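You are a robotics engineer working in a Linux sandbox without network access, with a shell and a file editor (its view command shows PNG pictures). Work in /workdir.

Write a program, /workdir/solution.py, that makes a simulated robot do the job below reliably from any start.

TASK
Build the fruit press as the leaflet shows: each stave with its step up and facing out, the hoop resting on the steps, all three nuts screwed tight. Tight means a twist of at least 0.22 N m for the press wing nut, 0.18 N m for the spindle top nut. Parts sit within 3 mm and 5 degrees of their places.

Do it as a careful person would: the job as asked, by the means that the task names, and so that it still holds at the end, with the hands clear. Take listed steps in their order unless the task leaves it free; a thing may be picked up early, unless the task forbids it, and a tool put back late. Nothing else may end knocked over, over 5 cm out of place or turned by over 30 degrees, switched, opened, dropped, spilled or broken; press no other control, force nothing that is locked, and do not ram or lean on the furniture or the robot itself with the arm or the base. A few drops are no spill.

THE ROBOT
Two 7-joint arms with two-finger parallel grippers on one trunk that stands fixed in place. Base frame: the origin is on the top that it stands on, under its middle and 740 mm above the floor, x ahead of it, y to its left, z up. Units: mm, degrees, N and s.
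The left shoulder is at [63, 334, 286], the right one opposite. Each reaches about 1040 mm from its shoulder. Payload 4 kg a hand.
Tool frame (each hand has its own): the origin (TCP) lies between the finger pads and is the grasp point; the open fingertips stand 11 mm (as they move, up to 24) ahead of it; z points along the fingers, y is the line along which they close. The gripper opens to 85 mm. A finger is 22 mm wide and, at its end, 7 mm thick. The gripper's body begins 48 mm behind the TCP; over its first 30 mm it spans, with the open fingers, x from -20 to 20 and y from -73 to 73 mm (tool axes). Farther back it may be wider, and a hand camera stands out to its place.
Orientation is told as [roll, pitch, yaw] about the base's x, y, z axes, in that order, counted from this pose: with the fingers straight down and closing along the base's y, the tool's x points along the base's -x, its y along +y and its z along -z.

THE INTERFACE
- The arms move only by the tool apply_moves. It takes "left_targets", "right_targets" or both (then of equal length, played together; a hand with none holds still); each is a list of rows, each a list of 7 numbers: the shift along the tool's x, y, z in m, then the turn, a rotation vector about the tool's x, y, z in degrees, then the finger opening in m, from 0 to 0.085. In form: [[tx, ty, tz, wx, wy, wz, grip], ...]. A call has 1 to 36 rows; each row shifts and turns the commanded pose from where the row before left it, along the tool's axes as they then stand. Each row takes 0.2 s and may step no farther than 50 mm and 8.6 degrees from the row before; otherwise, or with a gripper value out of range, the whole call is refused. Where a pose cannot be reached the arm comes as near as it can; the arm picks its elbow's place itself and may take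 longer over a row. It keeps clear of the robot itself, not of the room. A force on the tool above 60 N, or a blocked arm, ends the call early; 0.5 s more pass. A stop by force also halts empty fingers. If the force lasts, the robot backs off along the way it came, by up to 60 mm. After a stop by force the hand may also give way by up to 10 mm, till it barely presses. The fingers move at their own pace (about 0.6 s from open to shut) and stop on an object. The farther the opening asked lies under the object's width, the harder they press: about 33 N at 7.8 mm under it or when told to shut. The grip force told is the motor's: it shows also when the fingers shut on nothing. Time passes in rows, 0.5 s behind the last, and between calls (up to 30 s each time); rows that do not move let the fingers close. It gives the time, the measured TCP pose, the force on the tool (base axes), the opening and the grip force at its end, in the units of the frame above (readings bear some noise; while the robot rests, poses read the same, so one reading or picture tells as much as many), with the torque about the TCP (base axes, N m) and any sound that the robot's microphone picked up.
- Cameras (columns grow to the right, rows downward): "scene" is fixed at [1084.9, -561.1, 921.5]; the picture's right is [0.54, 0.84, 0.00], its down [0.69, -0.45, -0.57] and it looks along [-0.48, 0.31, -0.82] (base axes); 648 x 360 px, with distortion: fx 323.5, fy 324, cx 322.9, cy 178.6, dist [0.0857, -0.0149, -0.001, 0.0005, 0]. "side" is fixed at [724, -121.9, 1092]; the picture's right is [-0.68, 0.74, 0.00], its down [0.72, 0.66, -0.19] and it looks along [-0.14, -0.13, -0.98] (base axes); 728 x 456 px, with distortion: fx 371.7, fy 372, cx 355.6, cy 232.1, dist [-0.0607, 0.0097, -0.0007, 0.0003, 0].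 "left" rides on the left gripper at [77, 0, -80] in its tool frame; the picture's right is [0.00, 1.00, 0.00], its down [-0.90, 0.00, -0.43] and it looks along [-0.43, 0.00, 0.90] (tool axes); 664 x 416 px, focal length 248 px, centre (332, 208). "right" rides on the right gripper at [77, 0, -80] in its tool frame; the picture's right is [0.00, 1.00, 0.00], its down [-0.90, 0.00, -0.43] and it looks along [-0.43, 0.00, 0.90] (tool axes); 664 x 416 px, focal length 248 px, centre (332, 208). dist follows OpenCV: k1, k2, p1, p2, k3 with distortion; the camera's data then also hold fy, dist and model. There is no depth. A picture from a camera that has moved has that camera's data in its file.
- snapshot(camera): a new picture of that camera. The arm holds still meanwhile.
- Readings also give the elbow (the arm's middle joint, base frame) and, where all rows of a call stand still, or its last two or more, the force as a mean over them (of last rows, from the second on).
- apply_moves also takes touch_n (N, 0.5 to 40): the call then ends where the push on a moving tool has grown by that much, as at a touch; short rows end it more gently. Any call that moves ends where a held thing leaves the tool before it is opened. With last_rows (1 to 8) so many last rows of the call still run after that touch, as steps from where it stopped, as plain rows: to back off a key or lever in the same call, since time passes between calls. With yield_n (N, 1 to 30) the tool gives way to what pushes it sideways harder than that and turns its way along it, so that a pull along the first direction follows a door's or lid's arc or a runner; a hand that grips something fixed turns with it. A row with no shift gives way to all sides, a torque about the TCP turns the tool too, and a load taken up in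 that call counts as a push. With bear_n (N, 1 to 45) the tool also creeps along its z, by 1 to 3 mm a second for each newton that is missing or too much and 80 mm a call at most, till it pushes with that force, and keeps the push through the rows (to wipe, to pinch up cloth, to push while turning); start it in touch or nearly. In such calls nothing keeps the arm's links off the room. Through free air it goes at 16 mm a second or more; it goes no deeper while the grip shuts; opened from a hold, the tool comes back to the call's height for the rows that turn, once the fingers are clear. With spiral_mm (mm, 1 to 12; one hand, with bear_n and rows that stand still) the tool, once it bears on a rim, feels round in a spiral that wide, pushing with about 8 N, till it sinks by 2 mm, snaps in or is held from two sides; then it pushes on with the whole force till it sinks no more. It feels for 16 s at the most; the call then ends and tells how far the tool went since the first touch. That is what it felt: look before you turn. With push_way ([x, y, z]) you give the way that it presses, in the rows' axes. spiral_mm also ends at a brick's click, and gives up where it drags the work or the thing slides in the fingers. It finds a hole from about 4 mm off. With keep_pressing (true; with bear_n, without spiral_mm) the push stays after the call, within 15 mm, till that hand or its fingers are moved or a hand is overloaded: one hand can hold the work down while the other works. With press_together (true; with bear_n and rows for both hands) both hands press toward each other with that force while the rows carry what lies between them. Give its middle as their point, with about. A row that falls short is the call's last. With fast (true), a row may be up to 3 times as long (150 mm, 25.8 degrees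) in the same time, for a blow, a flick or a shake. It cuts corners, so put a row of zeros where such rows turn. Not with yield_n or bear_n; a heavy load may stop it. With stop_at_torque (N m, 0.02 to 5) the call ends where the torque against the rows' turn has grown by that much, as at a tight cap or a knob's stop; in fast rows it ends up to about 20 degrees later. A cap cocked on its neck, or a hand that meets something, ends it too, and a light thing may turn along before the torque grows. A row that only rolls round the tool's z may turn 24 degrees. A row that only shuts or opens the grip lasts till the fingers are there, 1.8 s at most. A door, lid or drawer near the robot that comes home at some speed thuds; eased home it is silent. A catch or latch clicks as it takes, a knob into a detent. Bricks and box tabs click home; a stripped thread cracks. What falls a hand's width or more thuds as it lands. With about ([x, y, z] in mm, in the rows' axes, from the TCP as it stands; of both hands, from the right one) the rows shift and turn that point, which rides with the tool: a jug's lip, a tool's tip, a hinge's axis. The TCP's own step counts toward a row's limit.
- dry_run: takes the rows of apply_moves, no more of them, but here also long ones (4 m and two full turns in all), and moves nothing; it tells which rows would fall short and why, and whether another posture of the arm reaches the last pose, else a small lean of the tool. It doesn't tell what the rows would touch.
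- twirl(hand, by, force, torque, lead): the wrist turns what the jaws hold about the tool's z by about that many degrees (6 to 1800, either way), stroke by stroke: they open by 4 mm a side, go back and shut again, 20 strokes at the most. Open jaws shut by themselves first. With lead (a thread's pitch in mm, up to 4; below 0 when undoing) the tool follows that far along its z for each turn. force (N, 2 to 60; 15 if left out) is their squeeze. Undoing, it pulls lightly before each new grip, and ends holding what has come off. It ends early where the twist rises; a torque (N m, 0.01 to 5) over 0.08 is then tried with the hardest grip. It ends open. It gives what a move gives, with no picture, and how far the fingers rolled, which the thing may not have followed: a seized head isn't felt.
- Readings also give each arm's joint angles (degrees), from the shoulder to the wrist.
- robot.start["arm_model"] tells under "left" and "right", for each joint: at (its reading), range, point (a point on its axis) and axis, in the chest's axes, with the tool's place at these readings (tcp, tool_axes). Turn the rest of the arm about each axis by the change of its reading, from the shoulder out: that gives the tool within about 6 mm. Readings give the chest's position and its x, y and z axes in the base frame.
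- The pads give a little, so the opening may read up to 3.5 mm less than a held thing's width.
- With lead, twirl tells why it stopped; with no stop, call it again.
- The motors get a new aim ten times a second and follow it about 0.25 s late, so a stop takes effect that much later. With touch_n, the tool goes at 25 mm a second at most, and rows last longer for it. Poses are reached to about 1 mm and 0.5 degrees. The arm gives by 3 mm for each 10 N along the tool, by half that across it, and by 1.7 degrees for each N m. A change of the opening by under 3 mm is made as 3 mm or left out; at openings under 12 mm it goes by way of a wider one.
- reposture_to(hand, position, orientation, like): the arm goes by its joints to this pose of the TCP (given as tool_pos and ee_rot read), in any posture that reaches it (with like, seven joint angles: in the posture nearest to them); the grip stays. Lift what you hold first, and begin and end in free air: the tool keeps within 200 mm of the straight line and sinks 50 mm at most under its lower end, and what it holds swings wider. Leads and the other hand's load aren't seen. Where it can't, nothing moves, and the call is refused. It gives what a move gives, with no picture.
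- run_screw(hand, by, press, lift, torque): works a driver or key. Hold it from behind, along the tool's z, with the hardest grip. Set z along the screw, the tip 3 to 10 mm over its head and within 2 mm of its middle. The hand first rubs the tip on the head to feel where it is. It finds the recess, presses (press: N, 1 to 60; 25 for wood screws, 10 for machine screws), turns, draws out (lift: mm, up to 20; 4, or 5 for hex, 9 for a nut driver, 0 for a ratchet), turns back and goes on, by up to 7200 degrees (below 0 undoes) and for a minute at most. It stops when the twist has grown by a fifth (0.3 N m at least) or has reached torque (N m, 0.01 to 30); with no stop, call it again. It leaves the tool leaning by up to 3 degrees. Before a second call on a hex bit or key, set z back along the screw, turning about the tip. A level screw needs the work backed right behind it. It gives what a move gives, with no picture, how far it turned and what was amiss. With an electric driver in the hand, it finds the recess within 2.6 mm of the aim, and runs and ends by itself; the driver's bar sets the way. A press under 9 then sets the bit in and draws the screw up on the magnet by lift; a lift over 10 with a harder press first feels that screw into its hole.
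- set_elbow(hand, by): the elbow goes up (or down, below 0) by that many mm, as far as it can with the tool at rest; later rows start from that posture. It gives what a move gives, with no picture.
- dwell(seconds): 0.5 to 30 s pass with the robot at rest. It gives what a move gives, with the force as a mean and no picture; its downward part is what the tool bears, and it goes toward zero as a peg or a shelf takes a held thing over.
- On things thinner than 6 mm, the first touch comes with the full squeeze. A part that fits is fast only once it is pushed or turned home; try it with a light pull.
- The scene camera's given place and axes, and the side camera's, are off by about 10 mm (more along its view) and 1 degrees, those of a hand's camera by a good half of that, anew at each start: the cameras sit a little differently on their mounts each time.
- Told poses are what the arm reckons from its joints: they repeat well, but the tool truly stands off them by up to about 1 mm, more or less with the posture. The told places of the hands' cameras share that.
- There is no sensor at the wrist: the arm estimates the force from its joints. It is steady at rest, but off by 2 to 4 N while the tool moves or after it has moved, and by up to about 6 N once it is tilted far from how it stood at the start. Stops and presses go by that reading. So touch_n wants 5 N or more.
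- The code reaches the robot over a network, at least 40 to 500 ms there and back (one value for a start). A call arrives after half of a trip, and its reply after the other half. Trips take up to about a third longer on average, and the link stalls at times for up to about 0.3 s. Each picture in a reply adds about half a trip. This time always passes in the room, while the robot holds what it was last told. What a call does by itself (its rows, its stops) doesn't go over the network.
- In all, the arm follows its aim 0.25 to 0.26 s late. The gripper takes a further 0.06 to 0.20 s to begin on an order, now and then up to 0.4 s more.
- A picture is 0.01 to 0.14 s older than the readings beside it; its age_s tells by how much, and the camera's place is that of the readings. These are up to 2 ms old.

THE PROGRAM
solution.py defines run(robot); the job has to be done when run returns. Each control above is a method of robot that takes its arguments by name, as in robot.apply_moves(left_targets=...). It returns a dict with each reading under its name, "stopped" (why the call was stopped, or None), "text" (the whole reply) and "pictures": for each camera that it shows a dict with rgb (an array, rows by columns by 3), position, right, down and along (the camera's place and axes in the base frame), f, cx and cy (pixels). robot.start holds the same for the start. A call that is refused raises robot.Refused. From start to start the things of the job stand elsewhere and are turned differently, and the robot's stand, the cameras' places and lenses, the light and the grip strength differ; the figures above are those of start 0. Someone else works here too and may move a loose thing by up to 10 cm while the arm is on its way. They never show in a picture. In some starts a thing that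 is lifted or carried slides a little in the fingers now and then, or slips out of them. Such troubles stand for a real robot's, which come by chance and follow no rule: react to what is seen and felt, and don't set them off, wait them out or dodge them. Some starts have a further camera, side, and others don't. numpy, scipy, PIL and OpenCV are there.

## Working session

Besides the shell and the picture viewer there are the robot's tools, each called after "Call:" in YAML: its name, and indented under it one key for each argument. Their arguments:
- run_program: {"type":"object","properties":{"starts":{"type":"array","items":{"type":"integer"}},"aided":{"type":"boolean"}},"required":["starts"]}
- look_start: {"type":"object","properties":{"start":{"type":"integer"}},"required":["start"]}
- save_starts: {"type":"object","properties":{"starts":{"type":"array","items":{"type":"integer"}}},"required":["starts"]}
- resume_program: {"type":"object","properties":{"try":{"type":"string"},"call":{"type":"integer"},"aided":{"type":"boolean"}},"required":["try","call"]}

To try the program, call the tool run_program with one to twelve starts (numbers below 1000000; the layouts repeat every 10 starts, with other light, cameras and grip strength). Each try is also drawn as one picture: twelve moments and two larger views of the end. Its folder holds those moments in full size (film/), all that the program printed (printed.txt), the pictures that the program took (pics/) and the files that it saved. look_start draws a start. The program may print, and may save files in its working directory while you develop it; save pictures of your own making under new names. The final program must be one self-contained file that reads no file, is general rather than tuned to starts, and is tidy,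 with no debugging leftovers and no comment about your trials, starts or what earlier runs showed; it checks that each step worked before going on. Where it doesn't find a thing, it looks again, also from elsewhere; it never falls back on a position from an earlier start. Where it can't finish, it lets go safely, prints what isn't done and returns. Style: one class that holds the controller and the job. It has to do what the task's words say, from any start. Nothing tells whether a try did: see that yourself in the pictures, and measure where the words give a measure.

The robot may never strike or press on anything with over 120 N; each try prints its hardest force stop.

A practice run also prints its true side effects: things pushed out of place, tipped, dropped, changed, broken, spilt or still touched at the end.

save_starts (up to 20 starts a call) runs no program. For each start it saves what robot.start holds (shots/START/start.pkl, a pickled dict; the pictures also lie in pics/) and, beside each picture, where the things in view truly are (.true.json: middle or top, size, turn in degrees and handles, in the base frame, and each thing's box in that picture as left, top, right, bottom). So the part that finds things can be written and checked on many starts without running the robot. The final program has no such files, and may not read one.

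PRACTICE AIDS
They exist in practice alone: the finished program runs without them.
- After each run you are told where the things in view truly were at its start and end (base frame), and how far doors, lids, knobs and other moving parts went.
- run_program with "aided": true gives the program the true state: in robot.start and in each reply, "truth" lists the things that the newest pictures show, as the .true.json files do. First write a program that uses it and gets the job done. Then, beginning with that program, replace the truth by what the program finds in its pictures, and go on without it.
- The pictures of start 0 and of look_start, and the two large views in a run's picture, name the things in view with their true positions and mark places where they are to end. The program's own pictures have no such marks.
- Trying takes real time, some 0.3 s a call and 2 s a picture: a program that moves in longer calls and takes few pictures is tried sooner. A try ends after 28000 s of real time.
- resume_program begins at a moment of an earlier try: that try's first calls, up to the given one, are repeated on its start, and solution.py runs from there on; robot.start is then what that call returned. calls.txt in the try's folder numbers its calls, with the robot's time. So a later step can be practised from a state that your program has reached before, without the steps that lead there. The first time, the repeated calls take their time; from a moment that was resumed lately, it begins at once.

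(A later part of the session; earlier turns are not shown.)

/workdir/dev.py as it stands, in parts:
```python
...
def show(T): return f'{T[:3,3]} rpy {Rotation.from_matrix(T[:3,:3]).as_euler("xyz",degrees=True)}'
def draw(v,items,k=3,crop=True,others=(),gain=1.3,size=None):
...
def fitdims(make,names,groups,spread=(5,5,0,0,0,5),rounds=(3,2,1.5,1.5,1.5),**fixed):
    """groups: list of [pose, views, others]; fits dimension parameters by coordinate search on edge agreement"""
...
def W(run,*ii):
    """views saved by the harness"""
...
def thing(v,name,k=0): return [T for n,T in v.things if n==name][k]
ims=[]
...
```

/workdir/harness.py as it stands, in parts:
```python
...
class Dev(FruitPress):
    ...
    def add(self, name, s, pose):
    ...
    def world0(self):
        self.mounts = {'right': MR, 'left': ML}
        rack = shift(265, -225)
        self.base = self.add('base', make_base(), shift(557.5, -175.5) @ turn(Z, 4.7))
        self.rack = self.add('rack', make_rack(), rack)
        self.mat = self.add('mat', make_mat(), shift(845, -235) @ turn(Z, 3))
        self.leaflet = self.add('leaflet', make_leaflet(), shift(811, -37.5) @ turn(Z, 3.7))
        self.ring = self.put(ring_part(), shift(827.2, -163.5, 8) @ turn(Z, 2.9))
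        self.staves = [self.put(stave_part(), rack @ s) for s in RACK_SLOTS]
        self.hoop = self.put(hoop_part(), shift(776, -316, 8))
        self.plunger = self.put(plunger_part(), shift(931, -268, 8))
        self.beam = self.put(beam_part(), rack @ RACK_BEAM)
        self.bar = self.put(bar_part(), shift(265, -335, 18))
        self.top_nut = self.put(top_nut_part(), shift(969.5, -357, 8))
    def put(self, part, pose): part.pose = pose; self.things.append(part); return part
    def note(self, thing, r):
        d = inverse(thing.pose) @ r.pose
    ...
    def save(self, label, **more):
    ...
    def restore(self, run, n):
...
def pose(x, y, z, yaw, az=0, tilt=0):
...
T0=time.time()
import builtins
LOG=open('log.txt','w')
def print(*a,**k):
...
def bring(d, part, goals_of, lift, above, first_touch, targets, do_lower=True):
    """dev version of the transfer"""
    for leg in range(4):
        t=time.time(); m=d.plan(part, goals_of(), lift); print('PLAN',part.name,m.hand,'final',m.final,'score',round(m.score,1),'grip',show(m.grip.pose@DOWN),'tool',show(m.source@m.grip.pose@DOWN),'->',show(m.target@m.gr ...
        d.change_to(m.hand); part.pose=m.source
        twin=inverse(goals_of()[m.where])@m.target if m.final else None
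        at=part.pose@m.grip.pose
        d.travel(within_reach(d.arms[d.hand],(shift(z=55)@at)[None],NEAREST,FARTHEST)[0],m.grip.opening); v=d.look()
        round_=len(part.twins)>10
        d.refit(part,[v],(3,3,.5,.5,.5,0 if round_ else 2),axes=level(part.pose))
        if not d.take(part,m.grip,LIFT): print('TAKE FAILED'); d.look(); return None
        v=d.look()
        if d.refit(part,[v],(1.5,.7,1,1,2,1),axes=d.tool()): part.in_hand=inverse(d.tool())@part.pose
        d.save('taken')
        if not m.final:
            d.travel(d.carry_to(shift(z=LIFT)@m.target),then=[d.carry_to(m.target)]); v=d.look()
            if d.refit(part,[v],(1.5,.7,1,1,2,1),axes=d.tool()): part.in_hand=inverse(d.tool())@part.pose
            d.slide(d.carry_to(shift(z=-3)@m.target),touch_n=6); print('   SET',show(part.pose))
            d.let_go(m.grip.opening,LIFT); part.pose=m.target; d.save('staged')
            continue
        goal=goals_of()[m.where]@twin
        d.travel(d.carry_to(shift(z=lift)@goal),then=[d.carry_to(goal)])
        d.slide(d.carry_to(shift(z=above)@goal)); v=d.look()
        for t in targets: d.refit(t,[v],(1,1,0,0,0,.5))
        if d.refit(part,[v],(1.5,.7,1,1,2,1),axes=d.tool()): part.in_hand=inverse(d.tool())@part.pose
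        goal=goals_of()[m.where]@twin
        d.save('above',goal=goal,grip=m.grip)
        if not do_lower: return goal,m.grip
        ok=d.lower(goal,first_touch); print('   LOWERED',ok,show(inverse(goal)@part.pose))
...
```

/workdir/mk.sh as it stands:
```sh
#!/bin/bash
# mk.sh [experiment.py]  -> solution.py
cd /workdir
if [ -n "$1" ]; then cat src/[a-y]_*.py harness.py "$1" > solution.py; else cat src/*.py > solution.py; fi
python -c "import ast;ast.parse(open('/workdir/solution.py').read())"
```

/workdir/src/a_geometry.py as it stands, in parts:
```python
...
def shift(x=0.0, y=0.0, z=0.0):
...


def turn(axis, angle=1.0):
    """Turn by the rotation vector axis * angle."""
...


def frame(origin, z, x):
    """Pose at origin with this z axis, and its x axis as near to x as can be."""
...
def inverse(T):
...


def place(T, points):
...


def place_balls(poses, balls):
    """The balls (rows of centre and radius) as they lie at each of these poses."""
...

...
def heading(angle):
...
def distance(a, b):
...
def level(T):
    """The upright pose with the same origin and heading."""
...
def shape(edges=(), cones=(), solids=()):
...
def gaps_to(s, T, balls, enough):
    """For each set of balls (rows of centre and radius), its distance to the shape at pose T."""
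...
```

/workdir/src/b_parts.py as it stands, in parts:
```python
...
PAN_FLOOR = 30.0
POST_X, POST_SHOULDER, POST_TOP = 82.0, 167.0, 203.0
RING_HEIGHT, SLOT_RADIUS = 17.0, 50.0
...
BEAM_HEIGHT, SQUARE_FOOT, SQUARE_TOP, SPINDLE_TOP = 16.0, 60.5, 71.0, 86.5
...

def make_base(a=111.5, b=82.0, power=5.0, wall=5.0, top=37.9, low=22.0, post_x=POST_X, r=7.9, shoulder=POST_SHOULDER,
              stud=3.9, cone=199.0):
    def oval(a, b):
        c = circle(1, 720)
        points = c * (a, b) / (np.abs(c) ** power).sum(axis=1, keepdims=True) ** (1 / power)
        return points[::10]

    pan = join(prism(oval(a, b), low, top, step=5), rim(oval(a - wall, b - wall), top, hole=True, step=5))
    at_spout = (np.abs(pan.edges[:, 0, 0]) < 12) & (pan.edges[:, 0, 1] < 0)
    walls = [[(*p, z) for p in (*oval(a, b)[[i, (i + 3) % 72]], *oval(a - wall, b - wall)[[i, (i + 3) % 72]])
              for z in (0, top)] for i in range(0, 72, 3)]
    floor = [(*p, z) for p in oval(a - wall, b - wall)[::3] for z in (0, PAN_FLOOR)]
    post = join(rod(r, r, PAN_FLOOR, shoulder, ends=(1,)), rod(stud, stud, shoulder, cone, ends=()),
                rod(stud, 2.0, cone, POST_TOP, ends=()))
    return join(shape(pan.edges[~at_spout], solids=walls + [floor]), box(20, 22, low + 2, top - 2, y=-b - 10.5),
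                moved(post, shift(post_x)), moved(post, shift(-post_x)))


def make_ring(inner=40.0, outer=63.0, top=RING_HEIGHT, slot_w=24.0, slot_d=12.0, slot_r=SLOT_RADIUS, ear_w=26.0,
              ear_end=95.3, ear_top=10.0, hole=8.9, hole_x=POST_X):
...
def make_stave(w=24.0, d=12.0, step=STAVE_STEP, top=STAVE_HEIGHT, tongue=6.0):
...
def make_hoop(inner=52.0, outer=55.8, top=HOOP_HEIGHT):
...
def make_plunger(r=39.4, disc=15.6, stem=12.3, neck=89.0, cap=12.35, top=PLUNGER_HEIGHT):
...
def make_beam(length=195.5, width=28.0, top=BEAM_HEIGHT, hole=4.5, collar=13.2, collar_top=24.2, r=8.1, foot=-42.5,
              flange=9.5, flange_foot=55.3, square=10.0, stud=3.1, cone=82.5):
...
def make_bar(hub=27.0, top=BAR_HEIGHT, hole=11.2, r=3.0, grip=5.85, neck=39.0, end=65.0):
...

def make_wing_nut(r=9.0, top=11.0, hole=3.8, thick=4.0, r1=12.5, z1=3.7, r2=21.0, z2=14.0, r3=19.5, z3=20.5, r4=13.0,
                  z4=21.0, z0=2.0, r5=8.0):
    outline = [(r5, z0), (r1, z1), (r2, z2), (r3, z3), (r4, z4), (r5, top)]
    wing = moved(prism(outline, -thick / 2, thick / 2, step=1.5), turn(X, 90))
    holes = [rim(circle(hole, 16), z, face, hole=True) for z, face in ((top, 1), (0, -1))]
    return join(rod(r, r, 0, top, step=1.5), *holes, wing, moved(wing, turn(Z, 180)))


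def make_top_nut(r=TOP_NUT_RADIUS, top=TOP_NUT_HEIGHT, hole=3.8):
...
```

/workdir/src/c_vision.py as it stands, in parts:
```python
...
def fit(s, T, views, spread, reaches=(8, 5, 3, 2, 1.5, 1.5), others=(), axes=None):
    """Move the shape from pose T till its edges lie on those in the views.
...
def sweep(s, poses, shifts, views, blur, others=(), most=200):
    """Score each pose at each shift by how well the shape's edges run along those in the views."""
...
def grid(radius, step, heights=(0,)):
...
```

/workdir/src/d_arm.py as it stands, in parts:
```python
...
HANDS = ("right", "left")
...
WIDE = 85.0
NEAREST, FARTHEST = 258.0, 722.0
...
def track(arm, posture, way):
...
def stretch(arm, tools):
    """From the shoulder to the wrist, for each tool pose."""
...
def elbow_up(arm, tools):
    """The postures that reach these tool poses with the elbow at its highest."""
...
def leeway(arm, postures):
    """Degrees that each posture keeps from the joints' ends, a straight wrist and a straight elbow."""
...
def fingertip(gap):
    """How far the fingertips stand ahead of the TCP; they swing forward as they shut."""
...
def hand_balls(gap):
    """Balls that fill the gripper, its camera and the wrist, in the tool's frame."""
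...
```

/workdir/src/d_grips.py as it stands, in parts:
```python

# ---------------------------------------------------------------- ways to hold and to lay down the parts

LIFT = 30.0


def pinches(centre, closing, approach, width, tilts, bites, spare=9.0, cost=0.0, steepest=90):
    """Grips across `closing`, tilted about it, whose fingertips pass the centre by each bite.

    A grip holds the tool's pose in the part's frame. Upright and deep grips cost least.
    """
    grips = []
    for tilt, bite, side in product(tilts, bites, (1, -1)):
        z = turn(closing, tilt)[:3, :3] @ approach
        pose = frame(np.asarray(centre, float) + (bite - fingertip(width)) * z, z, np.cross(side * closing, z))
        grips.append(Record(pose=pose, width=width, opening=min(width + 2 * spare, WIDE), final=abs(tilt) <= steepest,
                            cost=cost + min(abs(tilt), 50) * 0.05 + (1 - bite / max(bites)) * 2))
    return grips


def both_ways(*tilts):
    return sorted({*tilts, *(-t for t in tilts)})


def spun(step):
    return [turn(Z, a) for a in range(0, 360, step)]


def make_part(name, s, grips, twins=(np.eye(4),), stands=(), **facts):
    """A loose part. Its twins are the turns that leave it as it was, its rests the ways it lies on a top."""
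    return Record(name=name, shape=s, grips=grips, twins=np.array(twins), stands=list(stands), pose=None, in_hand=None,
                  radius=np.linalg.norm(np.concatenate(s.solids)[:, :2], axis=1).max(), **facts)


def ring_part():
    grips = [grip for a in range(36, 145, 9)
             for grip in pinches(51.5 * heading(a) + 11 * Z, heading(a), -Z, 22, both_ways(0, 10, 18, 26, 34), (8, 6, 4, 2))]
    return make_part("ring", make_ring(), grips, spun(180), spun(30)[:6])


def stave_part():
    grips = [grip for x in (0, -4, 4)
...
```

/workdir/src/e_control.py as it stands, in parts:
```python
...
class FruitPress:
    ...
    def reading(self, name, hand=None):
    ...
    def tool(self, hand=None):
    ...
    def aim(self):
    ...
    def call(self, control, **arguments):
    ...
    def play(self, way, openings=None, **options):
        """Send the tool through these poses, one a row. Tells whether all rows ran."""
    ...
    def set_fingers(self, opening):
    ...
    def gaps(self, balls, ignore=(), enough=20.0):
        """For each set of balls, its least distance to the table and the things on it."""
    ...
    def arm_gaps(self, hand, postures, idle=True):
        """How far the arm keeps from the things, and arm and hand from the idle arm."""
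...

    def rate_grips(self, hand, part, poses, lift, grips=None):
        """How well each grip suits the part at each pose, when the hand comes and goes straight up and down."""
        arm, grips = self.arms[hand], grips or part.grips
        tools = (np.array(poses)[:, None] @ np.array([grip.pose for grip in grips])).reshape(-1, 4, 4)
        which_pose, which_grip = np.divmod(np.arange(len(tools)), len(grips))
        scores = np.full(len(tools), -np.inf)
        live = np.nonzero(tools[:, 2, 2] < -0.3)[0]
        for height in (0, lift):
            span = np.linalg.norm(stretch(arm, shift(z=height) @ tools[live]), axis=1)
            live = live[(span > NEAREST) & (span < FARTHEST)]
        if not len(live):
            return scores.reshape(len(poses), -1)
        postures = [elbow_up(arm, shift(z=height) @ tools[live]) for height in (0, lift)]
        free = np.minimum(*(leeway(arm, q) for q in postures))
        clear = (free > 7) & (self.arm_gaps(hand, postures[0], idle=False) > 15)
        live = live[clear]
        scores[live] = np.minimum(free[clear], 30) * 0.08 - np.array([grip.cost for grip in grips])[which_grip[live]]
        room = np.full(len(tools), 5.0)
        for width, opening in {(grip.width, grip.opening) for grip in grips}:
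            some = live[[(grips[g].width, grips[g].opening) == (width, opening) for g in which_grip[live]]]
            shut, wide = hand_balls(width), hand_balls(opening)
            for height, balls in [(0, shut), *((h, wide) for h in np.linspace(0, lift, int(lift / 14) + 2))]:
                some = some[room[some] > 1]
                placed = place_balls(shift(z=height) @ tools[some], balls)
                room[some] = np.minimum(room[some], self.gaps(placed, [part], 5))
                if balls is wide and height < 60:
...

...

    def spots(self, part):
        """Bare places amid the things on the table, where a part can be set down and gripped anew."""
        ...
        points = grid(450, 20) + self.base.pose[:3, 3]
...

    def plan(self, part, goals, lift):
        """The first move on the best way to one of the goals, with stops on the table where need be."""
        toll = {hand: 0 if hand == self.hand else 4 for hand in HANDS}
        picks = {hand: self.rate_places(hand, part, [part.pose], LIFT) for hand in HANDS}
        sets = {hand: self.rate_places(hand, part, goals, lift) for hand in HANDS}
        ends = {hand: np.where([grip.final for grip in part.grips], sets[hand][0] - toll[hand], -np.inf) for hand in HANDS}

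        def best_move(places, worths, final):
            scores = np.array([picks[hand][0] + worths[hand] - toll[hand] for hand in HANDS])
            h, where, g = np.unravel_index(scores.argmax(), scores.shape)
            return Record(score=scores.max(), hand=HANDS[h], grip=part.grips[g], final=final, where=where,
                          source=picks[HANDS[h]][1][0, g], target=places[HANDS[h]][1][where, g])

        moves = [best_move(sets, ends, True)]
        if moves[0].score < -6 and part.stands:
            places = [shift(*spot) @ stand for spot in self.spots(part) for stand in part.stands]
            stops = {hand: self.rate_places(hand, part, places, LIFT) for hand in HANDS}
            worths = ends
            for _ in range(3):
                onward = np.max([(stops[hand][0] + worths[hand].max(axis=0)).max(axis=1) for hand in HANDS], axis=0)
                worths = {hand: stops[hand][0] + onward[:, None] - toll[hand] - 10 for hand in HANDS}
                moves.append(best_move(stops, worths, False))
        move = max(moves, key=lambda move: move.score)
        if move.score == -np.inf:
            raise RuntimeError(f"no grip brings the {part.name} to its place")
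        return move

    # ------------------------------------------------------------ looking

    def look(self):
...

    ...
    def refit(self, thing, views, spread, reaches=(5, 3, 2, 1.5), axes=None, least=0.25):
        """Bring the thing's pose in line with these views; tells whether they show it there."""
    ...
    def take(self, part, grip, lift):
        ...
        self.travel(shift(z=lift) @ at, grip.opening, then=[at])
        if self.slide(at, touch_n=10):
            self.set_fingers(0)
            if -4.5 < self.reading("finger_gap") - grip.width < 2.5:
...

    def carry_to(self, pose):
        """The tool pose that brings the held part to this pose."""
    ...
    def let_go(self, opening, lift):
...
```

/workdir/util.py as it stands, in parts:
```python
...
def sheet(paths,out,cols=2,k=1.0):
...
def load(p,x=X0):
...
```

View /workdir/v/a.png

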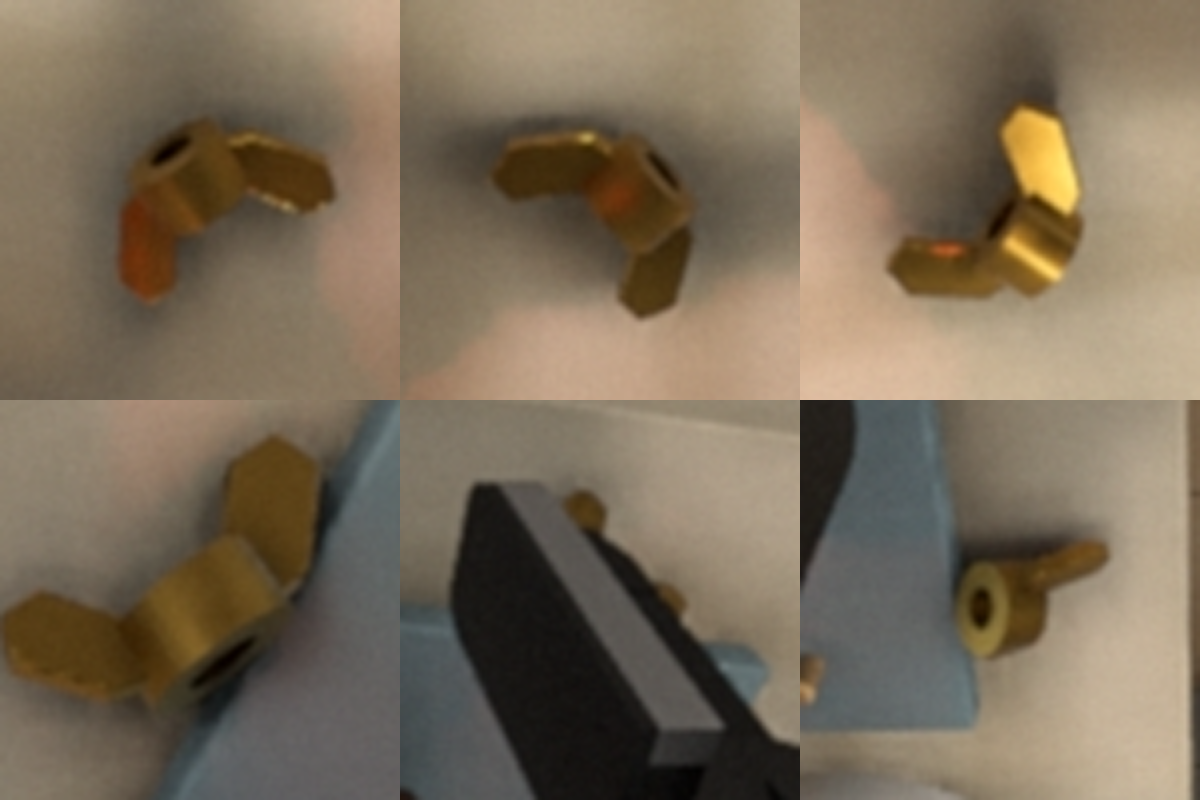

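```bash
cd /workdir && cat > t8.py <<'E'
from dev import *
vs=W(12,0,1,2,3,4,5)
s=make_wing_nut(); pts=np.concatenate(s.solids)
def attitudes(step):
    out=[]
    for tilt in np.arange(0,181,step):
        for az in np.linspace(0,360,max(1,round(360*np.sin(np.radians(tilt))/step)),endpoint=False):
            for roll in range(0,180,step): out.append(turn(Z,az)@turn(X,tilt)@turn(Z,roll))
    return out
groups=[]
for c,views in [((468,-347),vs[:3]),((172,-380),[vs[3],vs[5]])]:
    t=time.time()
    poses=[R@shift(z=-10) for R in attitudes(20)]
    poses=[shift(*c,-place(T,pts)[:,2].min())@T for T in poses]
    sh=grid(12,3,(0,3)); sc=sweep(s,poses,sh,views,2.0,most=80); print(len(poses),time.time()-t)
    rs=[]
    for i in np.argsort(-sc.max(1))[:8]:
        T=shift(*sh[sc[i].argmax()])@poses[i]
        r=fit(s,T,views,(3,3,3,10,10,10),(5,4,3,2,1.5,1.5),axes=T@shift(z=10)); rs.append(r); print(round(sc[i].max(),3),round(r.share,2),show(r.pose),r.pose[:3,2])
    r=max(rs,key=lambda r:r.share); groups.append([r.pose,views,()]); print(time.time()-t)
P=fitdims(make_wing_nut,'r top hole thick r1 z1 r2 z2 r3 z3 r4 z4 z0 r5'.split(),groups,(2,2,2,5,5,5))
s=make_wing_nut(**P)
for T,views,_ in groups:
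    print(T[:3,:3],place(T,np.concatenate(s.solids))[:,2].min(),fit(s,T,views,(1,1,1,1,1,1),(2,1.5)).share)
    for v in views: ims.append(draw(v,[(s,T)],6,size=400))
pickle.dump([g[0] for g in groups],open('nuts0.pkl','wb'))
v=W(12,9)[0]; ims.append(draw(v,[(make_beam(),thing(v,'beam'))],3,size=400))
sheet(ims,'v/a.png',3)
E
python t8.py
```

```text
954 2.7774627208709717
0.506 0.4 [ 474.57 -356.98    9.42] rpy [  89.07    3.03 -138.31] [-0.67  0.75  0.02]
0.479 0.4 [ 474.6  -356.89    9.31] rpy [  87.84    3.18 -138.26] [-0.67  0.74  0.04]
0.431 0.39 [ 474.61 -356.74    9.3 ] rpy [-87.03  -3.84  41.64] [-0.67  0.74  0.05]
0.429 0.37 [ 474.85 -356.32    8.92] rpy [  86.1    -5.79 -137.43] [-0.67  0.74  0.07]
0.385 0.38 [ 474.96 -356.61    9.43] rpy [  90.85   -5.75 -138.7 ] [-0.66  0.75 -0.01]
0.369 0.28 [ 475.2  -353.81    8.4 ] rpy [  71.58    5.86 -134.05] [-0.7   0.64  0.31]
0.363 0.4 [ 474.59 -356.96    9.51] rpy [-89.05  -3.63  41.59] [-0.66  0.75  0.02]
0.313 0.25 [ 478.85 -351.6    11.34] rpy [  93.41    0.04 -120.62] [-0.86  0.51 -0.06]
2.945439100265503
954 1.8542542457580566
0.478 0.51 [ 178.31 -376.79   14.27] rpy [121.67  -2.4  -38.64] [-0.51 -0.68 -0.52]
0.421 0.51 [ 178.29 -376.83   14.33] rpy [-121.16    0.84  141.82] [-0.52 -0.68 -0.52]
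0.394 0.37 [ 177.4  -376.35   13.7 ] rpy [121.38   5.81 -29.73] [-0.47 -0.72 -0.52]
0.381 0.33 [ 177.23 -376.71   13.31] rpy [-108.22  -16.51  150.94] [-0.54 -0.79 -0.3 ]
0.369 0.23 [ 176.67 -379.75   18.01] rpy [-105.57  -35.78  163.95] [-0.42 -0.88 -0.22]
0.358 0.51 [ 178.2  -376.8    14.33] rpy [120.76  -1.87 -37.61] [-0.51 -0.69 -0.51]
0.343 0.31 [ 174.85 -376.73   11.64] rpy [-104.38  -14.18  156.51] [-0.44 -0.86 -0.24]
0.341 0.3 [ 179.62 -377.89   15.56] rpy [-109.75  -26.03  147.94] [-0.63 -0.72 -0.3 ]
1.9742827415466309
{'r': 8.7, 'top': 11.0, 'hole': 3.8, 'thick': 3.7, 'r1': 12.5, 'z1': 4.0, 'r2': 20.85, 'z2': 15.35, 'r3': 19.2, 'z3': 20.8, 'r4': 13.6, 'z4': 21.75, 'z0': 3.35, 'r5': 7.15} score 0.383
   [ 474.83 -356.92    9.93] rpy [  90.55   -0.36 -138.33]
   [ 178.37 -376.9    14.58] rpy [122.02   0.32 -37.9 ]
[[-0.75 -0.   -0.66]
 [-0.66  0.01  0.75]
 [ 0.01  1.   -0.01]] 1.1255201920987599 0.4590425858472512
[[ 0.79 -0.32 -0.52]
 [-0.61 -0.42 -0.67]
 [-0.01  0.85 -0.53]] 1.3663949864111409 0.5558238943228692
```

View /workdir/v/a.png

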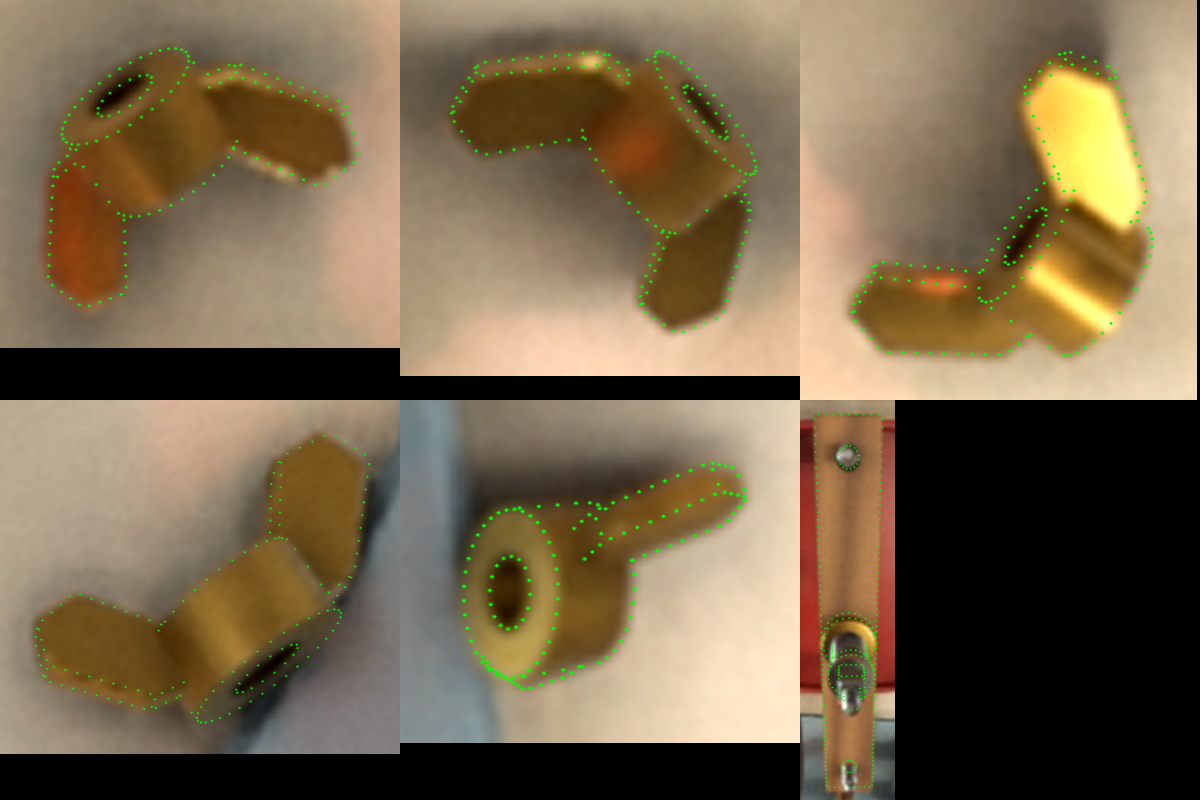

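```bash
cd /workdir
python - <<'E'
p='src/b_parts.py'; s=open(p).read()
s=s.replace("82.0, 167.0, 203.0","82.0, 170.0, 203.0").replace("shoulder=POST_SHOULDER,","shoulder=167.0,")
s=s.replace("""r=9.0, top=11.0, hole=3.8, thick=4.0, r1=12.5, z1=3.7, r2=21.0, z2=14.0, r3=19.5, z3=20.5, r4=13.0,
                  z4=21.0, z0=2.0, r5=8.0""","""r=8.8, top=11.0, hole=3.8, thick=3.7, r1=12.5, z1=4.0, r2=20.9, z2=15.3, r3=19.2, z3=20.8, r4=13.6,
                  z4=21.7, z0=3.3, r5=7.2""")
open(p,'w').write(s)
open('src/d_grips.py','w').write('''

# ---------------------------------------------------------------- ways to hold and to lay down the parts

LIFT = 30.0


def pinches(centre, closing, approach, width, tilts, bites, slides=(0,), spare=7.0, steepest=180):
    """Grips across `closing`, tilted about it, whose fingertips pass the centre by each bite.

    A grip holds the tool's pose in the part's frame. Deep grips amid the pads cost least.
    Those tilted by no more than `steepest` will do for fitting the part.
    """
    grips = []
    for tilt, bite, slide, side in product(tilts, bites, slides, (1, -1)):
        z = turn(closing, tilt)[:3, :3] @ approach
        x = np.cross(side * closing, z)
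        grips.append(Record(pose=frame(np.add(centre, (bite - fingertip(width)) * z + slide * x), z, x), width=width,
                            opening=min(width + 2 * spare, WIDE), cost=(1 - bite / max(bites)) * 2 + abs(slide) * 0.15,
                            final=abs(tilt) <= steepest and (steepest > 0 or slide == 0)))
    return grips


def both_ways(*values):
    return sorted({*values, *(-v for v in values)})


def spun(step, end=360):
    return [turn(Z, a) for a in range(0, end, step)]


def grounded(s, T, height=0.0):
    """The pose, raised or lowered till the shape's lowest point is at this height."""
    return shift(z=height - place(T, np.concatenate(s.solids))[:, 2].min()) @ T


def make_part(name, s, grips, twins, stands):
    """A loose part. Its twins are the turns that leave it as it was, its stands the ways to set it down."""
    return Record(name=name, shape=s, grips=grips, twins=np.array(twins), stands=[grounded(s, T) for T in stands],
                  radius=np.linalg.norm(np.concatenate(s.solids)[:, :2], axis=1).max(), pose=None, in_hand=None)


def ring_part():
    grips = [grip for a in range(36, 145, 9) for grip in
             pinches(51.5 * heading(a) + 11 * Z, heading(a), -Z, 22, both_ways(0, 10, 18, 26, 34), (8, 6, 4, 2), spare=9)]
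    return make_part("ring", make_ring(), grips, spun(180), spun(30, 180))


def stave_part():
    grips = pinches((0, 0, 80), Y, -Z, 12, both_ways(0, 8, 16, 24, 32), (22, 14, 7), both_ways(0, 4), spare=6)
    return make_part("stave", make_stave(), grips, spun(360), spun(30))


def hoop_part():
    grips = pinches((53.5, 0, 22), X, -Z, 4, both_ways(0, 10, 20, 30, 40), (16, 10, 6, 3), steepest=20)
    return make_part("hoop", make_hoop(), grips, spun(20), spun(360))


def plunger_part():
    grips = pinches((0, 0, 82), Y, -Z, 26, both_ways(0, 15, 30, 40, 50, 60), (14, 9), spare=6, steepest=15)
    return make_part("plunger", make_plunger(), grips, spun(20), spun(360))


def beam_part():
    grips = [grip for closing in (X, Y)
             for grip in pinches((0, 0, 66), closing, -Z, 10, both_ways(0, 10, 20, 30), (4.5,), spare=10)]
    return make_part("beam", make_beam(), grips, spun(180), [])


def wing_nut_part():
    grips = pinches((0, 0, 15.5), X, -Z, 42, range(-170, 181, 10), (9, 6, 4, 2.5), both_ways(0, 4, 7.5), steepest=0)
    stands = [spin @ turn(X, lean) for spin in spun(30, 180) for lean in both_ways(0, 18, 90)]
    return make_part("wing nut", make_wing_nut(), grips, spun(180), stands)


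def bar_part():
    grips = pinches((0, 0, 6), Y, -Z, 27, both_ways(0, 15, 30), (4, 2))
    return make_part("bar", make_bar(), grips, spun(180), spun(30, 180))


def top_nut_part():
    grips = pinches((0, 0, 7), Y, -Z, 27, both_ways(0, 15, 30, 40, 50, 60), (5, 3, 1), both_ways(0, 4, 7), steepest=0)
    return make_part("top nut", make_top_nut(), grips, spun(20), spun(360))
''')
p='src/e_control.py'; s=open(p).read()
a=s.index("    def rate_grips"); b=s.index("    def spots(")
s=s[:a]+'''    def rate_grips(self, hand, part, poses, grips, lift):
        """How well each grip suits the part at each pose, when the hand comes and goes straight up and down."""
        arm = self.arms[hand]
        tools = (poses[:, None] @ np.array([grip.pose for grip in grips])).reshape(-1, 4, 4)
        which_pose, which_grip = np.divmod(np.arange(len(tools)), len(grips))
        tilts = np.degrees(np.arccos(np.clip(-tools[:, 2, 2], -1, 1)))
        live = np.nonzero(tilts < 73)[0]
        for height in (0, lift):
            span = np.linalg.norm(stretch(arm, shift(z=height) @ tools[live]), axis=1)
            live = live[(span > NEAREST) & (span < FARTHEST)]
        scores = np.full(len(tools), -np.inf)
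        if len(live):
            postures = [elbow_up(arm, shift(z=height) @ tools[live]) for height in (0, lift)]
            free = np.minimum(*(leeway(arm, q) for q in postures))
            clear = (free > 7) & (self.arm_gaps(hand, postures[0], idle=False) > 15)
            live = live[clear]
            costs = np.array([grip.cost for grip in grips])[which_grip[live]]
            scores[live] = np.minimum(free[clear], 30) * 0.08 - costs - tilts[live] * 0.025
        room = np.full(len(tools), 5.0)
        for width, opening in {(grip.width, grip.opening) for grip in grips}:
            alike = live[np.array([(grip.width, grip.opening) == (width, opening) for grip in grips])[which_grip[live]]]
            shut, wide = hand_balls(width), hand_balls(opening)
            for some in np.array_split(alike, len(alike) // 3000 + 1):
                for height, balls in [(0, shut), *((h, wide) for h in np.linspace(0, lift, int(lift / 14) + 2))]:
                    some = some[room[some] > 1]
                    raised = shift(z=height) @ tools[some]
                    room[some] = np.minimum(room[some], self.gaps(place_balls(raised, balls), [part], 5))
                    if balls is wide and height < 60:
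                        local = place_balls(inverse(poses)[which_pose[some]] @ raised, balls)
                        room[some[gaps_to(part.shape, np.eye(4), local, 2) < 0.5]] = 0
        return np.where(room > 1, scores + np.sqrt(np.maximum(room, 0)) * 2 - 4.5, -np.inf).reshape(len(poses), -1)

    def rate_places(self, hand, part, places, usable, lift=LIFT):
        """For each place and usable grip, the best score among the part's twins, and that twin's pose."""
        poses = np.array(places)[:, None] @ part.twins
        scores = np.full((*poses.shape[:2], len(part.grips)), -np.inf)
        grips = [grip for grip, use in zip(part.grips, usable) if use]
        if grips:
            rated = self.rate_grips(hand, part, poses.reshape(-1, 4, 4), grips, lift)
            scores[..., usable] = rated.reshape(*poses.shape[:2], -1) - (0 if hand == self.hand else 3)
        return Record(scores=scores.max(axis=1), poses=poses[np.arange(len(poses))[:, None], scores.argmax(axis=1)])

'''+s[b:]
a=s.index("    def plan("); b=s.index("    # ------------------------------------------------------------ looking")
s=s[:a]+'''    def plan(self, part, goals, lift):
        """The best move toward one of the goals: straight there, or to a stop on the table for a new grip."""
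        def best_move(places, worths, final):
            scores = np.array([picks[hand].scores + places[hand].scores + worths for hand in HANDS])
            h, where, g = np.unravel_index(scores.argmax(), scores.shape)
            return Record(score=scores.max(), hand=HANDS[h], grip=part.grips[g], final=final, where=where,
                          source=picks[HANDS[h]].poses[0, g], target=places[HANDS[h]].poses[where, g])

        def usable(rated):
            return rated.scores.max(axis=0) > max(rated.scores.max() - 6, -np.inf)

        finals = np.array([grip.final for grip in part.grips])
        picks = {hand: self.rate_places(hand, part, [part.pose], finals | True) for hand in HANDS}
        ends = {hand: self.rate_places(hand, part, goals, finals, lift) for hand in HANDS}
        move = best_move(ends, 0, True)
        if move.score < -7 and part.stands:
            places = np.array([shift(*spot) @ stand for spot in self.spots(part) for stand in part.stands])
            onward = np.max([(self.rate_places(hand, part, places, usable(ends[hand])).scores
                              + ends[hand].scores.max(axis=0)).max(axis=1) for hand in HANDS], axis=0)
            leans = np.degrees(np.arccos(np.clip(places[:, 2, 2], -1, 1)))
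            worths = np.maximum(onward, -20) - leans / 8 - 10
            stops = {hand: self.rate_places(hand, part, places, usable(picks[hand])) for hand in HANDS}
            move = max(move, best_move(stops, worths[:, None], False), key=lambda move: move.score)
        if move.score == -np.inf:
            raise RuntimeError(f"no grip brings the {part.name} to its place")
        return move

'''+s[b:]
s=s.replace('''        if self.slide(at, touch_n=10):
''','''        if self.slide(at, touch_n=10) or distance(self.aim[:3, 3], at[:3, 3]) < 3:
''')
open(p,'w').write(s)
p='harness.py'; s=open(p).read()
s=s.replace("        self.top_nut = self.put(top_nut_part(), shift(969.5, -357, 8))\n","""        self.top_nut = self.put(top_nut_part(), shift(969.5, -357, 8))
        self.nuts = [self.put(wing_nut_part(), grounded(make_wing_nut(), T)) for T in pickle.load(open('/workdir/nuts0.pkl','rb'))]
""")
s=s.replace("d.refit(part,[v],(3,3,.5,.5,.5,0 if round_ else 2),axes=level(part.pose))","d.refit(part,[v],(3,3,.2,1,1,0 if round_ else 3),axes=shift(*part.pose[:3,3]))")
s=s.replace("(1.5,.7,1,1,2,1)","(1,.5,.4,1,2,1)")
s=s.replace("d.let_go(m.grip.opening,LIFT); part.pose=m.target; d.save('staged')","""d.let_go(m.grip.opening,LIFT); part.pose=m.target
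            if m.target[2,2]>.8: part.pose=grounded(part.shape,level(m.target))
            d.refit(part,[d.look()],(3,3,.2,2,2,3),axes=shift(*part.pose[:3,3])); d.save('staged')""")
open(p,'w').write(s)
E
cat > exp/e7.py <<'E'
def run(robot):
    d=Dev(robot); d.world0(); d.restore(12,31)
    d.beam.pose=d.base.pose@shift(z=POST_SHOULDER)
    for nut,x in zip(d.nuts,(-POST_X,POST_X)):
        r=bring(d,nut,lambda:[d.base.pose@shift(x,0,POST_SHOULDER+BEAM_HEIGHT)@T for T in spun(30,180)],45,30,17,[d.base],False)
        if not r: return
        goal,grip=r
        d.slide(d.carry_to(shift(z=21)@goal)); d.slide(d.carry_to(goal),touch_n=6,speed=20); print('NUT AT',show(inverse(goal)@nut.pose)); d.look(); d.save('touch')
        if x<0:
            sense=1
            for i in range(6):
                way=np.array([d.aim@turn(Z,a) for a in range(15,181,15)])
                if leeway(d.arms[d.hand],track(d.arms[d.hand],d.reading('joint angles'),way)).min()<2:
                    d.held=None; d.set_fingers(grip.opening); d.play(np.array([d.aim@turn(Z,-a) for a in range(20,181,20)])); d.look(); d.set_fingers(0)
                    way=np.array([d.aim@turn(Z,a) for a in range(15,181,15)])
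                d.play(way,bear_n=5,stop_at_torque=.25); d.aims[d.hand]=shift(z=d.tool()[2,3]-d.aim[2,3])@d.aim
        else:
            d.held=None; d.call('twirl',hand=d.hand,by=720,force=30,lead=1.25,torque=0.3); d.aims[d.hand]=d.tool(); d.look()
        d.let_go(grip.opening,40); nut.pose=shift(z=10)@goal; d.look(); d.save('turned')
E
./mk.sh exp/e7.py && time python fake.py | grep -vE "^#|fit " | cut -c1-250
```

```text
PLAN wing nut right final False score -11.8 grip [0.0, -18.43, 23.0] rpy [90.0, 90.0, 0.0] tool [459.51, -339.53, 27.11] rpy [-0.36, -0.55, -48.32] -> [471.78, 13.77, 30.29] rpy [0.0, 72.0, 120.0] 7.8s
==== taken: call 38, real 9 s
   SET [476.99, 4.75, -0.28] rpy [-18.0, 0.0, -150.0]
==== staged: call 45, real 9 s
PLAN wing nut right final True score 4.7 grip [0.0, 0.0, 28.93] rpy [0.0, 0.0, -90.0] tool [476.99, 4.75, 28.93] rpy [0.0, 0.0, 120.0] -> [475.28, -182.11, 214.93] rpy [0.0, 0.0, -85.2] 1.6s
==== taken: call 52, real 11 s
==== above: call 55, real 11 s
NUT AT [-0.0, -0.0, -0.0] rpy [0.0, -0.0, 0.0]
==== touch: call 58, real 11 s
==== turned: call 87, real 11 s/workdir/solution.py:1216: UserWarning: Gimbal lock detected. Setting third angle to zero since it is not possible to uniquely determine all angles.
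  r=bring(d,nut,lambda:[d.base.pose@shift(x,0,POST_SHOULDER+BEAM_HEIGHT)@T for T in spun(30,180)],45,30,17,[d.base],False)
Traceback (most recent call last):
  File "/workdir/fake.py", line 37, in <module>
    if __name__=='__main__': S.run(Fake(int(sys.argv[1]) if len(sys.argv)>1 else 0))
                             ~~~~~^^^^^^^^^^^^^^^^^^^^^^^^^^^^^^^^^^^^^^^^^^^^^^^^^^
  File "/workdir/solution.py", line 1216, in run
    r=bring(d,nut,lambda:[d.base.pose@shift(x,0,POST_SHOULDER+BEAM_HEIGHT)@T for T in spun(30,180)],45,30,17,[d.base],False)
  File "/workdir/solution.py", line 1181, in bring
    t=time.time(); m=d.plan(part, goals_of(), lift); print('PLAN',part.name,m.hand,'final',m.final,'score',round(m.score,1),'grip',show(m.grip.pose@DOWN),'tool',show(m.source@m.grip.pose@DOWN),'->',show(m.target@m.grip.pose@DOWN),f'{time.time()-t:.1f}s')
                     ~~~~~~^^^^^^^^^^^^^^^^^^^^^^^^
  File "/workdir/solution.py", line 1030, in plan
    raise RuntimeError(f"no grip brings the {part.name} to its place")
RuntimeError: no grip brings the wing nut to its place

real	0m12.289s
user	0m12.073s
sys	0m0.348s
```

```bash
cd /workdir && sed -i 's/for lean in both_ways(0, 18, 90)\]/for lean in both_ways(0, 18, 90, 122)]/' src/d_grips.py && sed -i 's/^import builtins/import builtins, warnings; warnings.simplefilter("ignore")/' harness.py && cat > exp/t.py <<'E'
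def run(robot):
    d=Dev(robot); d.world0(); d.restore(12,31); nut=d.nuts[1]
    for k in range(2):
      for hand in HANDS:
        r=d.rate_places(hand,nut,[nut.pose],np.ones(len(nut.grips),bool)); ok=np.nonzero(r.scores[0]>-99)[0]; print(hand,len(ok))
        for g in ok[np.argsort(-r.scores[0,ok])][:5]: T=r.poses[0,g]@nut.grips[g].pose; print('   ',round(r.scores[0,g],1),T[:3,2]*10,T[:3,3],nut.grips[g].cost)
      for s in d.staves: s.pose=None
E
./mk.sh exp/t.py && python fake.py
```

```text
right 0
left 0
right 0
left 0
```

```bash
cd /workdir && python - <<'E'
p='src/d_grips.py'; s=open(p).read()
s=s.replace("spare=7.0, steepest=180):","spare=7.0, steepest=180, cost=0.0):")
s=s.replace("""opening=min(width + 2 * spare, WIDE), cost=(1 - bite / max(bites)) * 2 + abs(slide) * 0.15,
""","""opening=min(width + 2 * spare, WIDE),
                            cost=cost + (max(bites) - bite) / (np.ptp(bites) + 2) * 2 + abs(slide) * 0.15,
""")
s=s.replace("""    grips = pinches((0, 0, 15.5), X, -Z, 42, range(-170, 181, 10), (9, 6, 4, 2.5), both_ways(0, 4, 7.5), steepest=0)
""","""    wing_tips = pinches((0, 0, 15.5), X, -Z, 42, range(-170, 181, 10), (9, 6, 4, 2.5), both_ways(0, 4, 7.5), steepest=0)
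    hub_faces = pinches((0, 0, 5.5), Z, -Y, 11, both_ways(0, 15, 30, 45, 55), (-2, -3.6, -5), both_ways(0, 4), 5, -1, 3)
    hub_sides = pinches((0, 0, 5.5), Y, -Z, 17.6, range(-150, 181, 30), (4, 1), spare=6, steepest=-1, cost=3)
    grips = wing_tips + hub_faces + hub_sides
""")
open(p,'w').write(s)
p='src/e_control.py'; s=open(p).read()
old=s[s.index("            shut, wide = hand_balls(width)"):s.index("        return np.where(room > 1, scores")]
new='''            shut, closing, wide = (hand_balls(gap) for gap in (width, width + 4, opening))
            stages = [(0, shut, None), (0, closing, 0), *((h, wide, 0.5) for h in np.linspace(0, lift, int(lift / 14) + 2))]
            for some in np.array_split(alike, len(alike) // 3000 + 1):
                for height, balls, from_part in stages:
                    some = some[room[some] > 1]
                    raised = shift(z=height) @ tools[some]
                    if balls is not closing:
                        room[some] = np.minimum(room[some], self.gaps(place_balls(raised, balls), [part], 5))
                    if from_part is not None and height < 60:
                        local = place_balls(inverse(poses)[which_pose[some]] @ raised, balls)
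                        room[some[gaps_to(part.shape, np.eye(4), local, 2) < from_part]] = 0
'''
s=s.replace(old,new)
open(p,'w').write(s)
E
./mk.sh exp/t.py && python fake.py; ./mk.sh exp/e7.py && time python fake.py | grep -vE "^#|fit " | cut -c1-250
```

```text
right 0
left 0
right 0
left 0
PLAN wing nut right final False score -11.9 grip [0.0, -18.43, 23.0] rpy [90.0, 90.0, 0.0] tool [459.51, -339.53, 27.11] rpy [-0.36, -0.55, -48.32] -> [471.78, 13.77, 30.29] rpy [0.0, 72.0, 120.0] 11.2s
==== taken: call 38, real 12 s
   SET [476.99, 4.75, -0.28] rpy [-18.0, 0.0, -150.0]
==== staged: call 45, real 12 s
PLAN wing nut right final True score 4.7 grip [0.0, 0.0, 28.93] rpy [0.0, 0.0, -90.0] tool [476.99, 4.75, 28.93] rpy [0.0, 0.0, 120.0] -> [475.28, -182.11, 214.93] rpy [0.0, 0.0, -85.2] 1.8s
==== taken: call 52, real 14 s
==== above: call 55, real 14 s
NUT AT [-0.0, -0.0, -0.0] rpy [0.0, -0.0, 0.0]
==== touch: call 58, real 14 s
==== turned: call 87, real 14 sTraceback (most recent call last):
  File "/workdir/fake.py", line 37, in <module>
    if __name__=='__main__': S.run(Fake(int(sys.argv[1]) if len(sys.argv)>1 else 0))
                             ~~~~~^^^^^^^^^^^^^^^^^^^^^^^^^^^^^^^^^^^^^^^^^^^^^^^^^^
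  File "/workdir/solution.py", line 1222, in run
    r=bring(d,nut,lambda:[d.base.pose@shift(x,0,POST_SHOULDER+BEAM_HEIGHT)@T for T in spun(30,180)],45,30,17,[d.base],False)
  File "/workdir/solution.py", line 1187, in bring
    t=time.time(); m=d.plan(part, goals_of(), lift); print('PLAN',part.name,m.hand,'final',m.final,'score',round(m.score,1),'grip',show(m.grip.pose@DOWN),'tool',show(m.source@m.grip.pose@DOWN),'->',show(m.target@m.grip.pose@DOWN),f'{time.time()-t:.1f}s')
                     ~~~~~~^^^^^^^^^^^^^^^^^^^^^^^^
  File "/workdir/solution.py", line 1036, in plan
    raise RuntimeError(f"no grip brings the {part.name} to its place")
RuntimeError: no grip brings the wing nut to its place

real	0m15.995s
user	0m15.941s
sys	0m0.272s
```

```bash
cd /workdir && cat > exp/t.py <<'E'
def run(robot):
    d=Dev(robot); d.world0(); d.restore(12,31); nut=d.nuts[1]
    for s in d.staves: s.pose=None
    G=np.array([g.pose for g in nut.grips]); w=np.array([g.width for g in nut.grips]*2)
    tools=((nut.pose@nut.twins)[:,None]@G).reshape(-1,4,4)
    tilt=np.degrees(np.arccos(-tools[:,2,2])); k=tilt<73; tools=tools[k]; w=w[k]; tilt=tilt[k]
    room=np.array([d.gaps(place_balls(T[None],hand_balls(x)),[nut],5)[0] for T,x in zip(tools,w)])
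    wide=np.array([d.gaps(place_balls(T[None],hand_balls(x+12)),[nut],5)[0] for T,x in zip(tools,w)])
    own=np.array([gaps_to(nut.shape,nut.pose,place_balls(T[None],hand_balls(x+4)),2)[0] for T,x in zip(tools,w)])
    own2=np.array([gaps_to(nut.shape,nut.pose,place_balls(T[None],hand_balls(x+10)),2)[0] for T,x in zip(tools,w)])
    ok=(room>1)&(wide>1)
    seen=set()
    for i in np.nonzero(ok)[0]:
        key=(w[i],tuple(tools[i,:3,2].round(1)),tuple(tools[i,:3,0].round(1)),own[i]>0,own2[i]>.5)
        if key in seen: continue
        seen.add(key); o=[]
        for h in HANDS:
            a=d.arms[h]; T=tools[i][None]; q=elbow_up(a,T); o+=[h[0],round(np.linalg.norm(stretch(a,T))),round(leeway(a,q)[0]),round(d.arm_gaps(h,q,False)[0])]
        print(w[i],tools[i,:3,2]*10,round(room[i],1),round(wide[i],1),'own',round(own[i],1),round(own2[i],1),*o)
E
./mk.sh exp/t.py && python fake.py
```

```text
11.0 [-1.2  6.7 -7.3] 4.0 1.0 own -0.1 1.4 r 311 26 30 l 954 -1269 -146
11.0 [-1.2  6.7 -7.3] 4.0 1.0 own -0.1 1.4 r 311 26 30 l 954 -1269 -146
11.0 [ 1.1  5.7 -8.2] 4.4 1.4 own 1.0 2.0 r 246 3 30 l 907 -1411 30
11.0 [ 1.1  5.7 -8.2] 4.4 1.4 own 1.0 2.0 r 245 3 30 l 907 -1411 30
11.0 [ 1.1  5.7 -8.2] 4.8 1.8 own -1.1 -0.9 r 249 4 30 l 910 -1400 30
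11.0 [ 1.1  5.7 -8.2] 4.8 1.8 own -1.1 -0.9 r 249 4 30 l 911 -1400 30
11.0 [ 1.1  5.7 -8.2] 5.0 3.0 own 0.3 0.4 r 250 4 30 l 911 -1399 30
11.0 [ 1.1  5.7 -8.2] 5.0 3.0 own 0.3 0.4 r 250 4 30 l 911 -1399 30
11.0 [ 3.2  4.2 -8.5] 5.0 2.9 own 0.2 0.4 r 185 -20 30 l 855 -581 30
11.0 [ 3.2  4.2 -8.5] 5.0 4.3 own 1.8 2.0 r 185 -20 30 l 856 -676 1
```

```bash
cd /workdir && sed -i 's/both_ways(0, 15, 30, 45, 55), (-2, -3.6, -5), both_ways(0, 4), 5, -1, 3)/range(-50, 51, 10), (-2, -3.6, -5), both_ways(0, 4, 7), 5, -1, 3)/' src/d_grips.py && sed -i 's/(0, closing, 0)/(0, closing, -0.3)/' src/e_control.py && ./mk.sh exp/e7.py && time python fake.py | grep -vE "^#|fit " | cut -c1-250 | tail -14
```

```text
PLAN wing nut right final False score -48.8 grip [7.19, 26.45, 5.5] rpy [-90.0, 0.0, -30.0] tool [172.65, -396.13, 32.76] rpy [35.94, 25.39, -20.83] -> [280.46, 16.39, 35.25] rpy [0.0, 30.0, -30.0] 2.4s
==== taken: call 94, real 20 s
   SET [276.99, 24.75, 5.8] rpy [90.0, 0.0, -30.0]
==== staged: call 101, real 21 s
PLAN wing nut left final False score -15.9 grip [0.0, 18.73, 22.32] rpy [0.0, 70.0, 90.0] tool [265.83, 5.42, 27.53] rpy [0.0, -20.0, 60.0] -> [351.53, 15.3, 29.73] rpy [-0.0, 52.0, -120.0] 24.4s
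==== taken: call 109, real 45 s
   SET [356.99, 24.75, -0.28] rpy [18.0, 0.0, 150.0]
==== staged: call 115, real 46 s
PLAN wing nut right final True score -1.8 grip [0.0, 0.0, 28.93] rpy [0.0, 0.0, -90.0] tool [356.99, 24.75, 28.93] rpy [0.0, 0.0, -120.0] -> [638.7, -168.39, 214.93] rpy [0.0, 0.0, -85.2] 1.7s
==== taken: call 123, real 47 s
==== above: call 126, real 47 s
NUT AT [-0.0, -0.0, 0.0] rpy [0.0, -0.0, -0.0]
==== touch: call 129, real 48 s
==== turned: call 134, real 48 s
real	0m47.911s
user	0m47.839s
sys	0m0.489s
```

Call:
resume_program:
  try: "012_start0"
  call: 31
  aided: true

```text
start 0: the program ran to its end; ended at 310 s after 80 calls; force stops 0; side effects: none; picture: runs/013_start0/film.png
truly, at the start (base frame, mm): fruit press base middle [559.0, -186.0, 102.0], turned 5.0 degrees; slotted foot ring middle [828.0, -163.0, 17.0], turned 3.0 degrees; oak press stave middle [161.0, -260.0, 59.0], turned 0.0 degrees; oak press stave middle [213.0, -260.0, 59.0], turned 0.0 degrees; oak press stave middle [265.0, -260.0, 59.0], turned 0.0 degrees; oak press stave middle [317.0, -260.0, 59.0], turned 0.0 degrees; oak press stave middle [369.0, -260.0, 59.0], turned 0.0 degrees; oak press stave middle [161.0, -190.0, 59.0], turned 0.0 degrees; oak press stave middle [213.0, -190.0, 59.0], turned 0.0 degrees; oak press stave middle [265.0, -190.0, 59.0], turned 0.0 degrees; oak press stave middle [317.0, -190.0, 59.0], turned 0.0 degrees; oak press stave middle [369.0, -190.0, 59.0], turned 0.0 degrees; press basket hoop middle [776.0, -316.0, 21.0], turned 3.0 degrees; pressing plunger middle [931.0, -268.0, 54.0], turned 3.0 degrees; press beam with spindle middle [265.0, -118.0, 75.0], turned 0.0 degrees; press turning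 bar middle [265.0, -335.0, 24.0], turned 0.0 degrees
truly, at the end (base frame, mm): fruit press base middle [558.0, -186.0, 102.0], turned 5.0 degrees; slotted foot ring middle [828.0, -163.0, 17.0], turned 3.0 degrees; oak press stave middle [161.0, -260.0, 59.0], turned 0.0 degrees; oak press stave middle [213.0, -260.0, 59.0], turned 0.0 degrees; oak press stave middle [265.0, -260.0, 59.0], turned 0.0 degrees; oak press stave middle [317.0, -260.0, 59.0], turned 0.0 degrees; oak press stave middle [369.0, -260.0, 59.0], turned 0.0 degrees; oak press stave middle [161.0, -190.0, 59.0], turned 0.0 degrees; oak press stave middle [213.0, -190.0, 59.0], turned 0.0 degrees; oak press stave middle [265.0, -190.0, 59.0], turned 0.0 degrees; oak press stave middle [317.0, -190.0, 59.0], turned 0.0 degrees; oak press stave middle [369.0, -190.0, 59.0], turned 0.0 degrees; press basket hoop middle [776.0, -316.0, 21.0], turned 3.0 degrees; pressing plunger middle [931.0, -268.0, 54.0], turned 3.0 degrees; press beam with spindle middle [557.0, -175.0, 192.0], turned -175.0 degrees; press turning bar middle [265.0, -335.0, 24.0], turned 0.0 degrees
```

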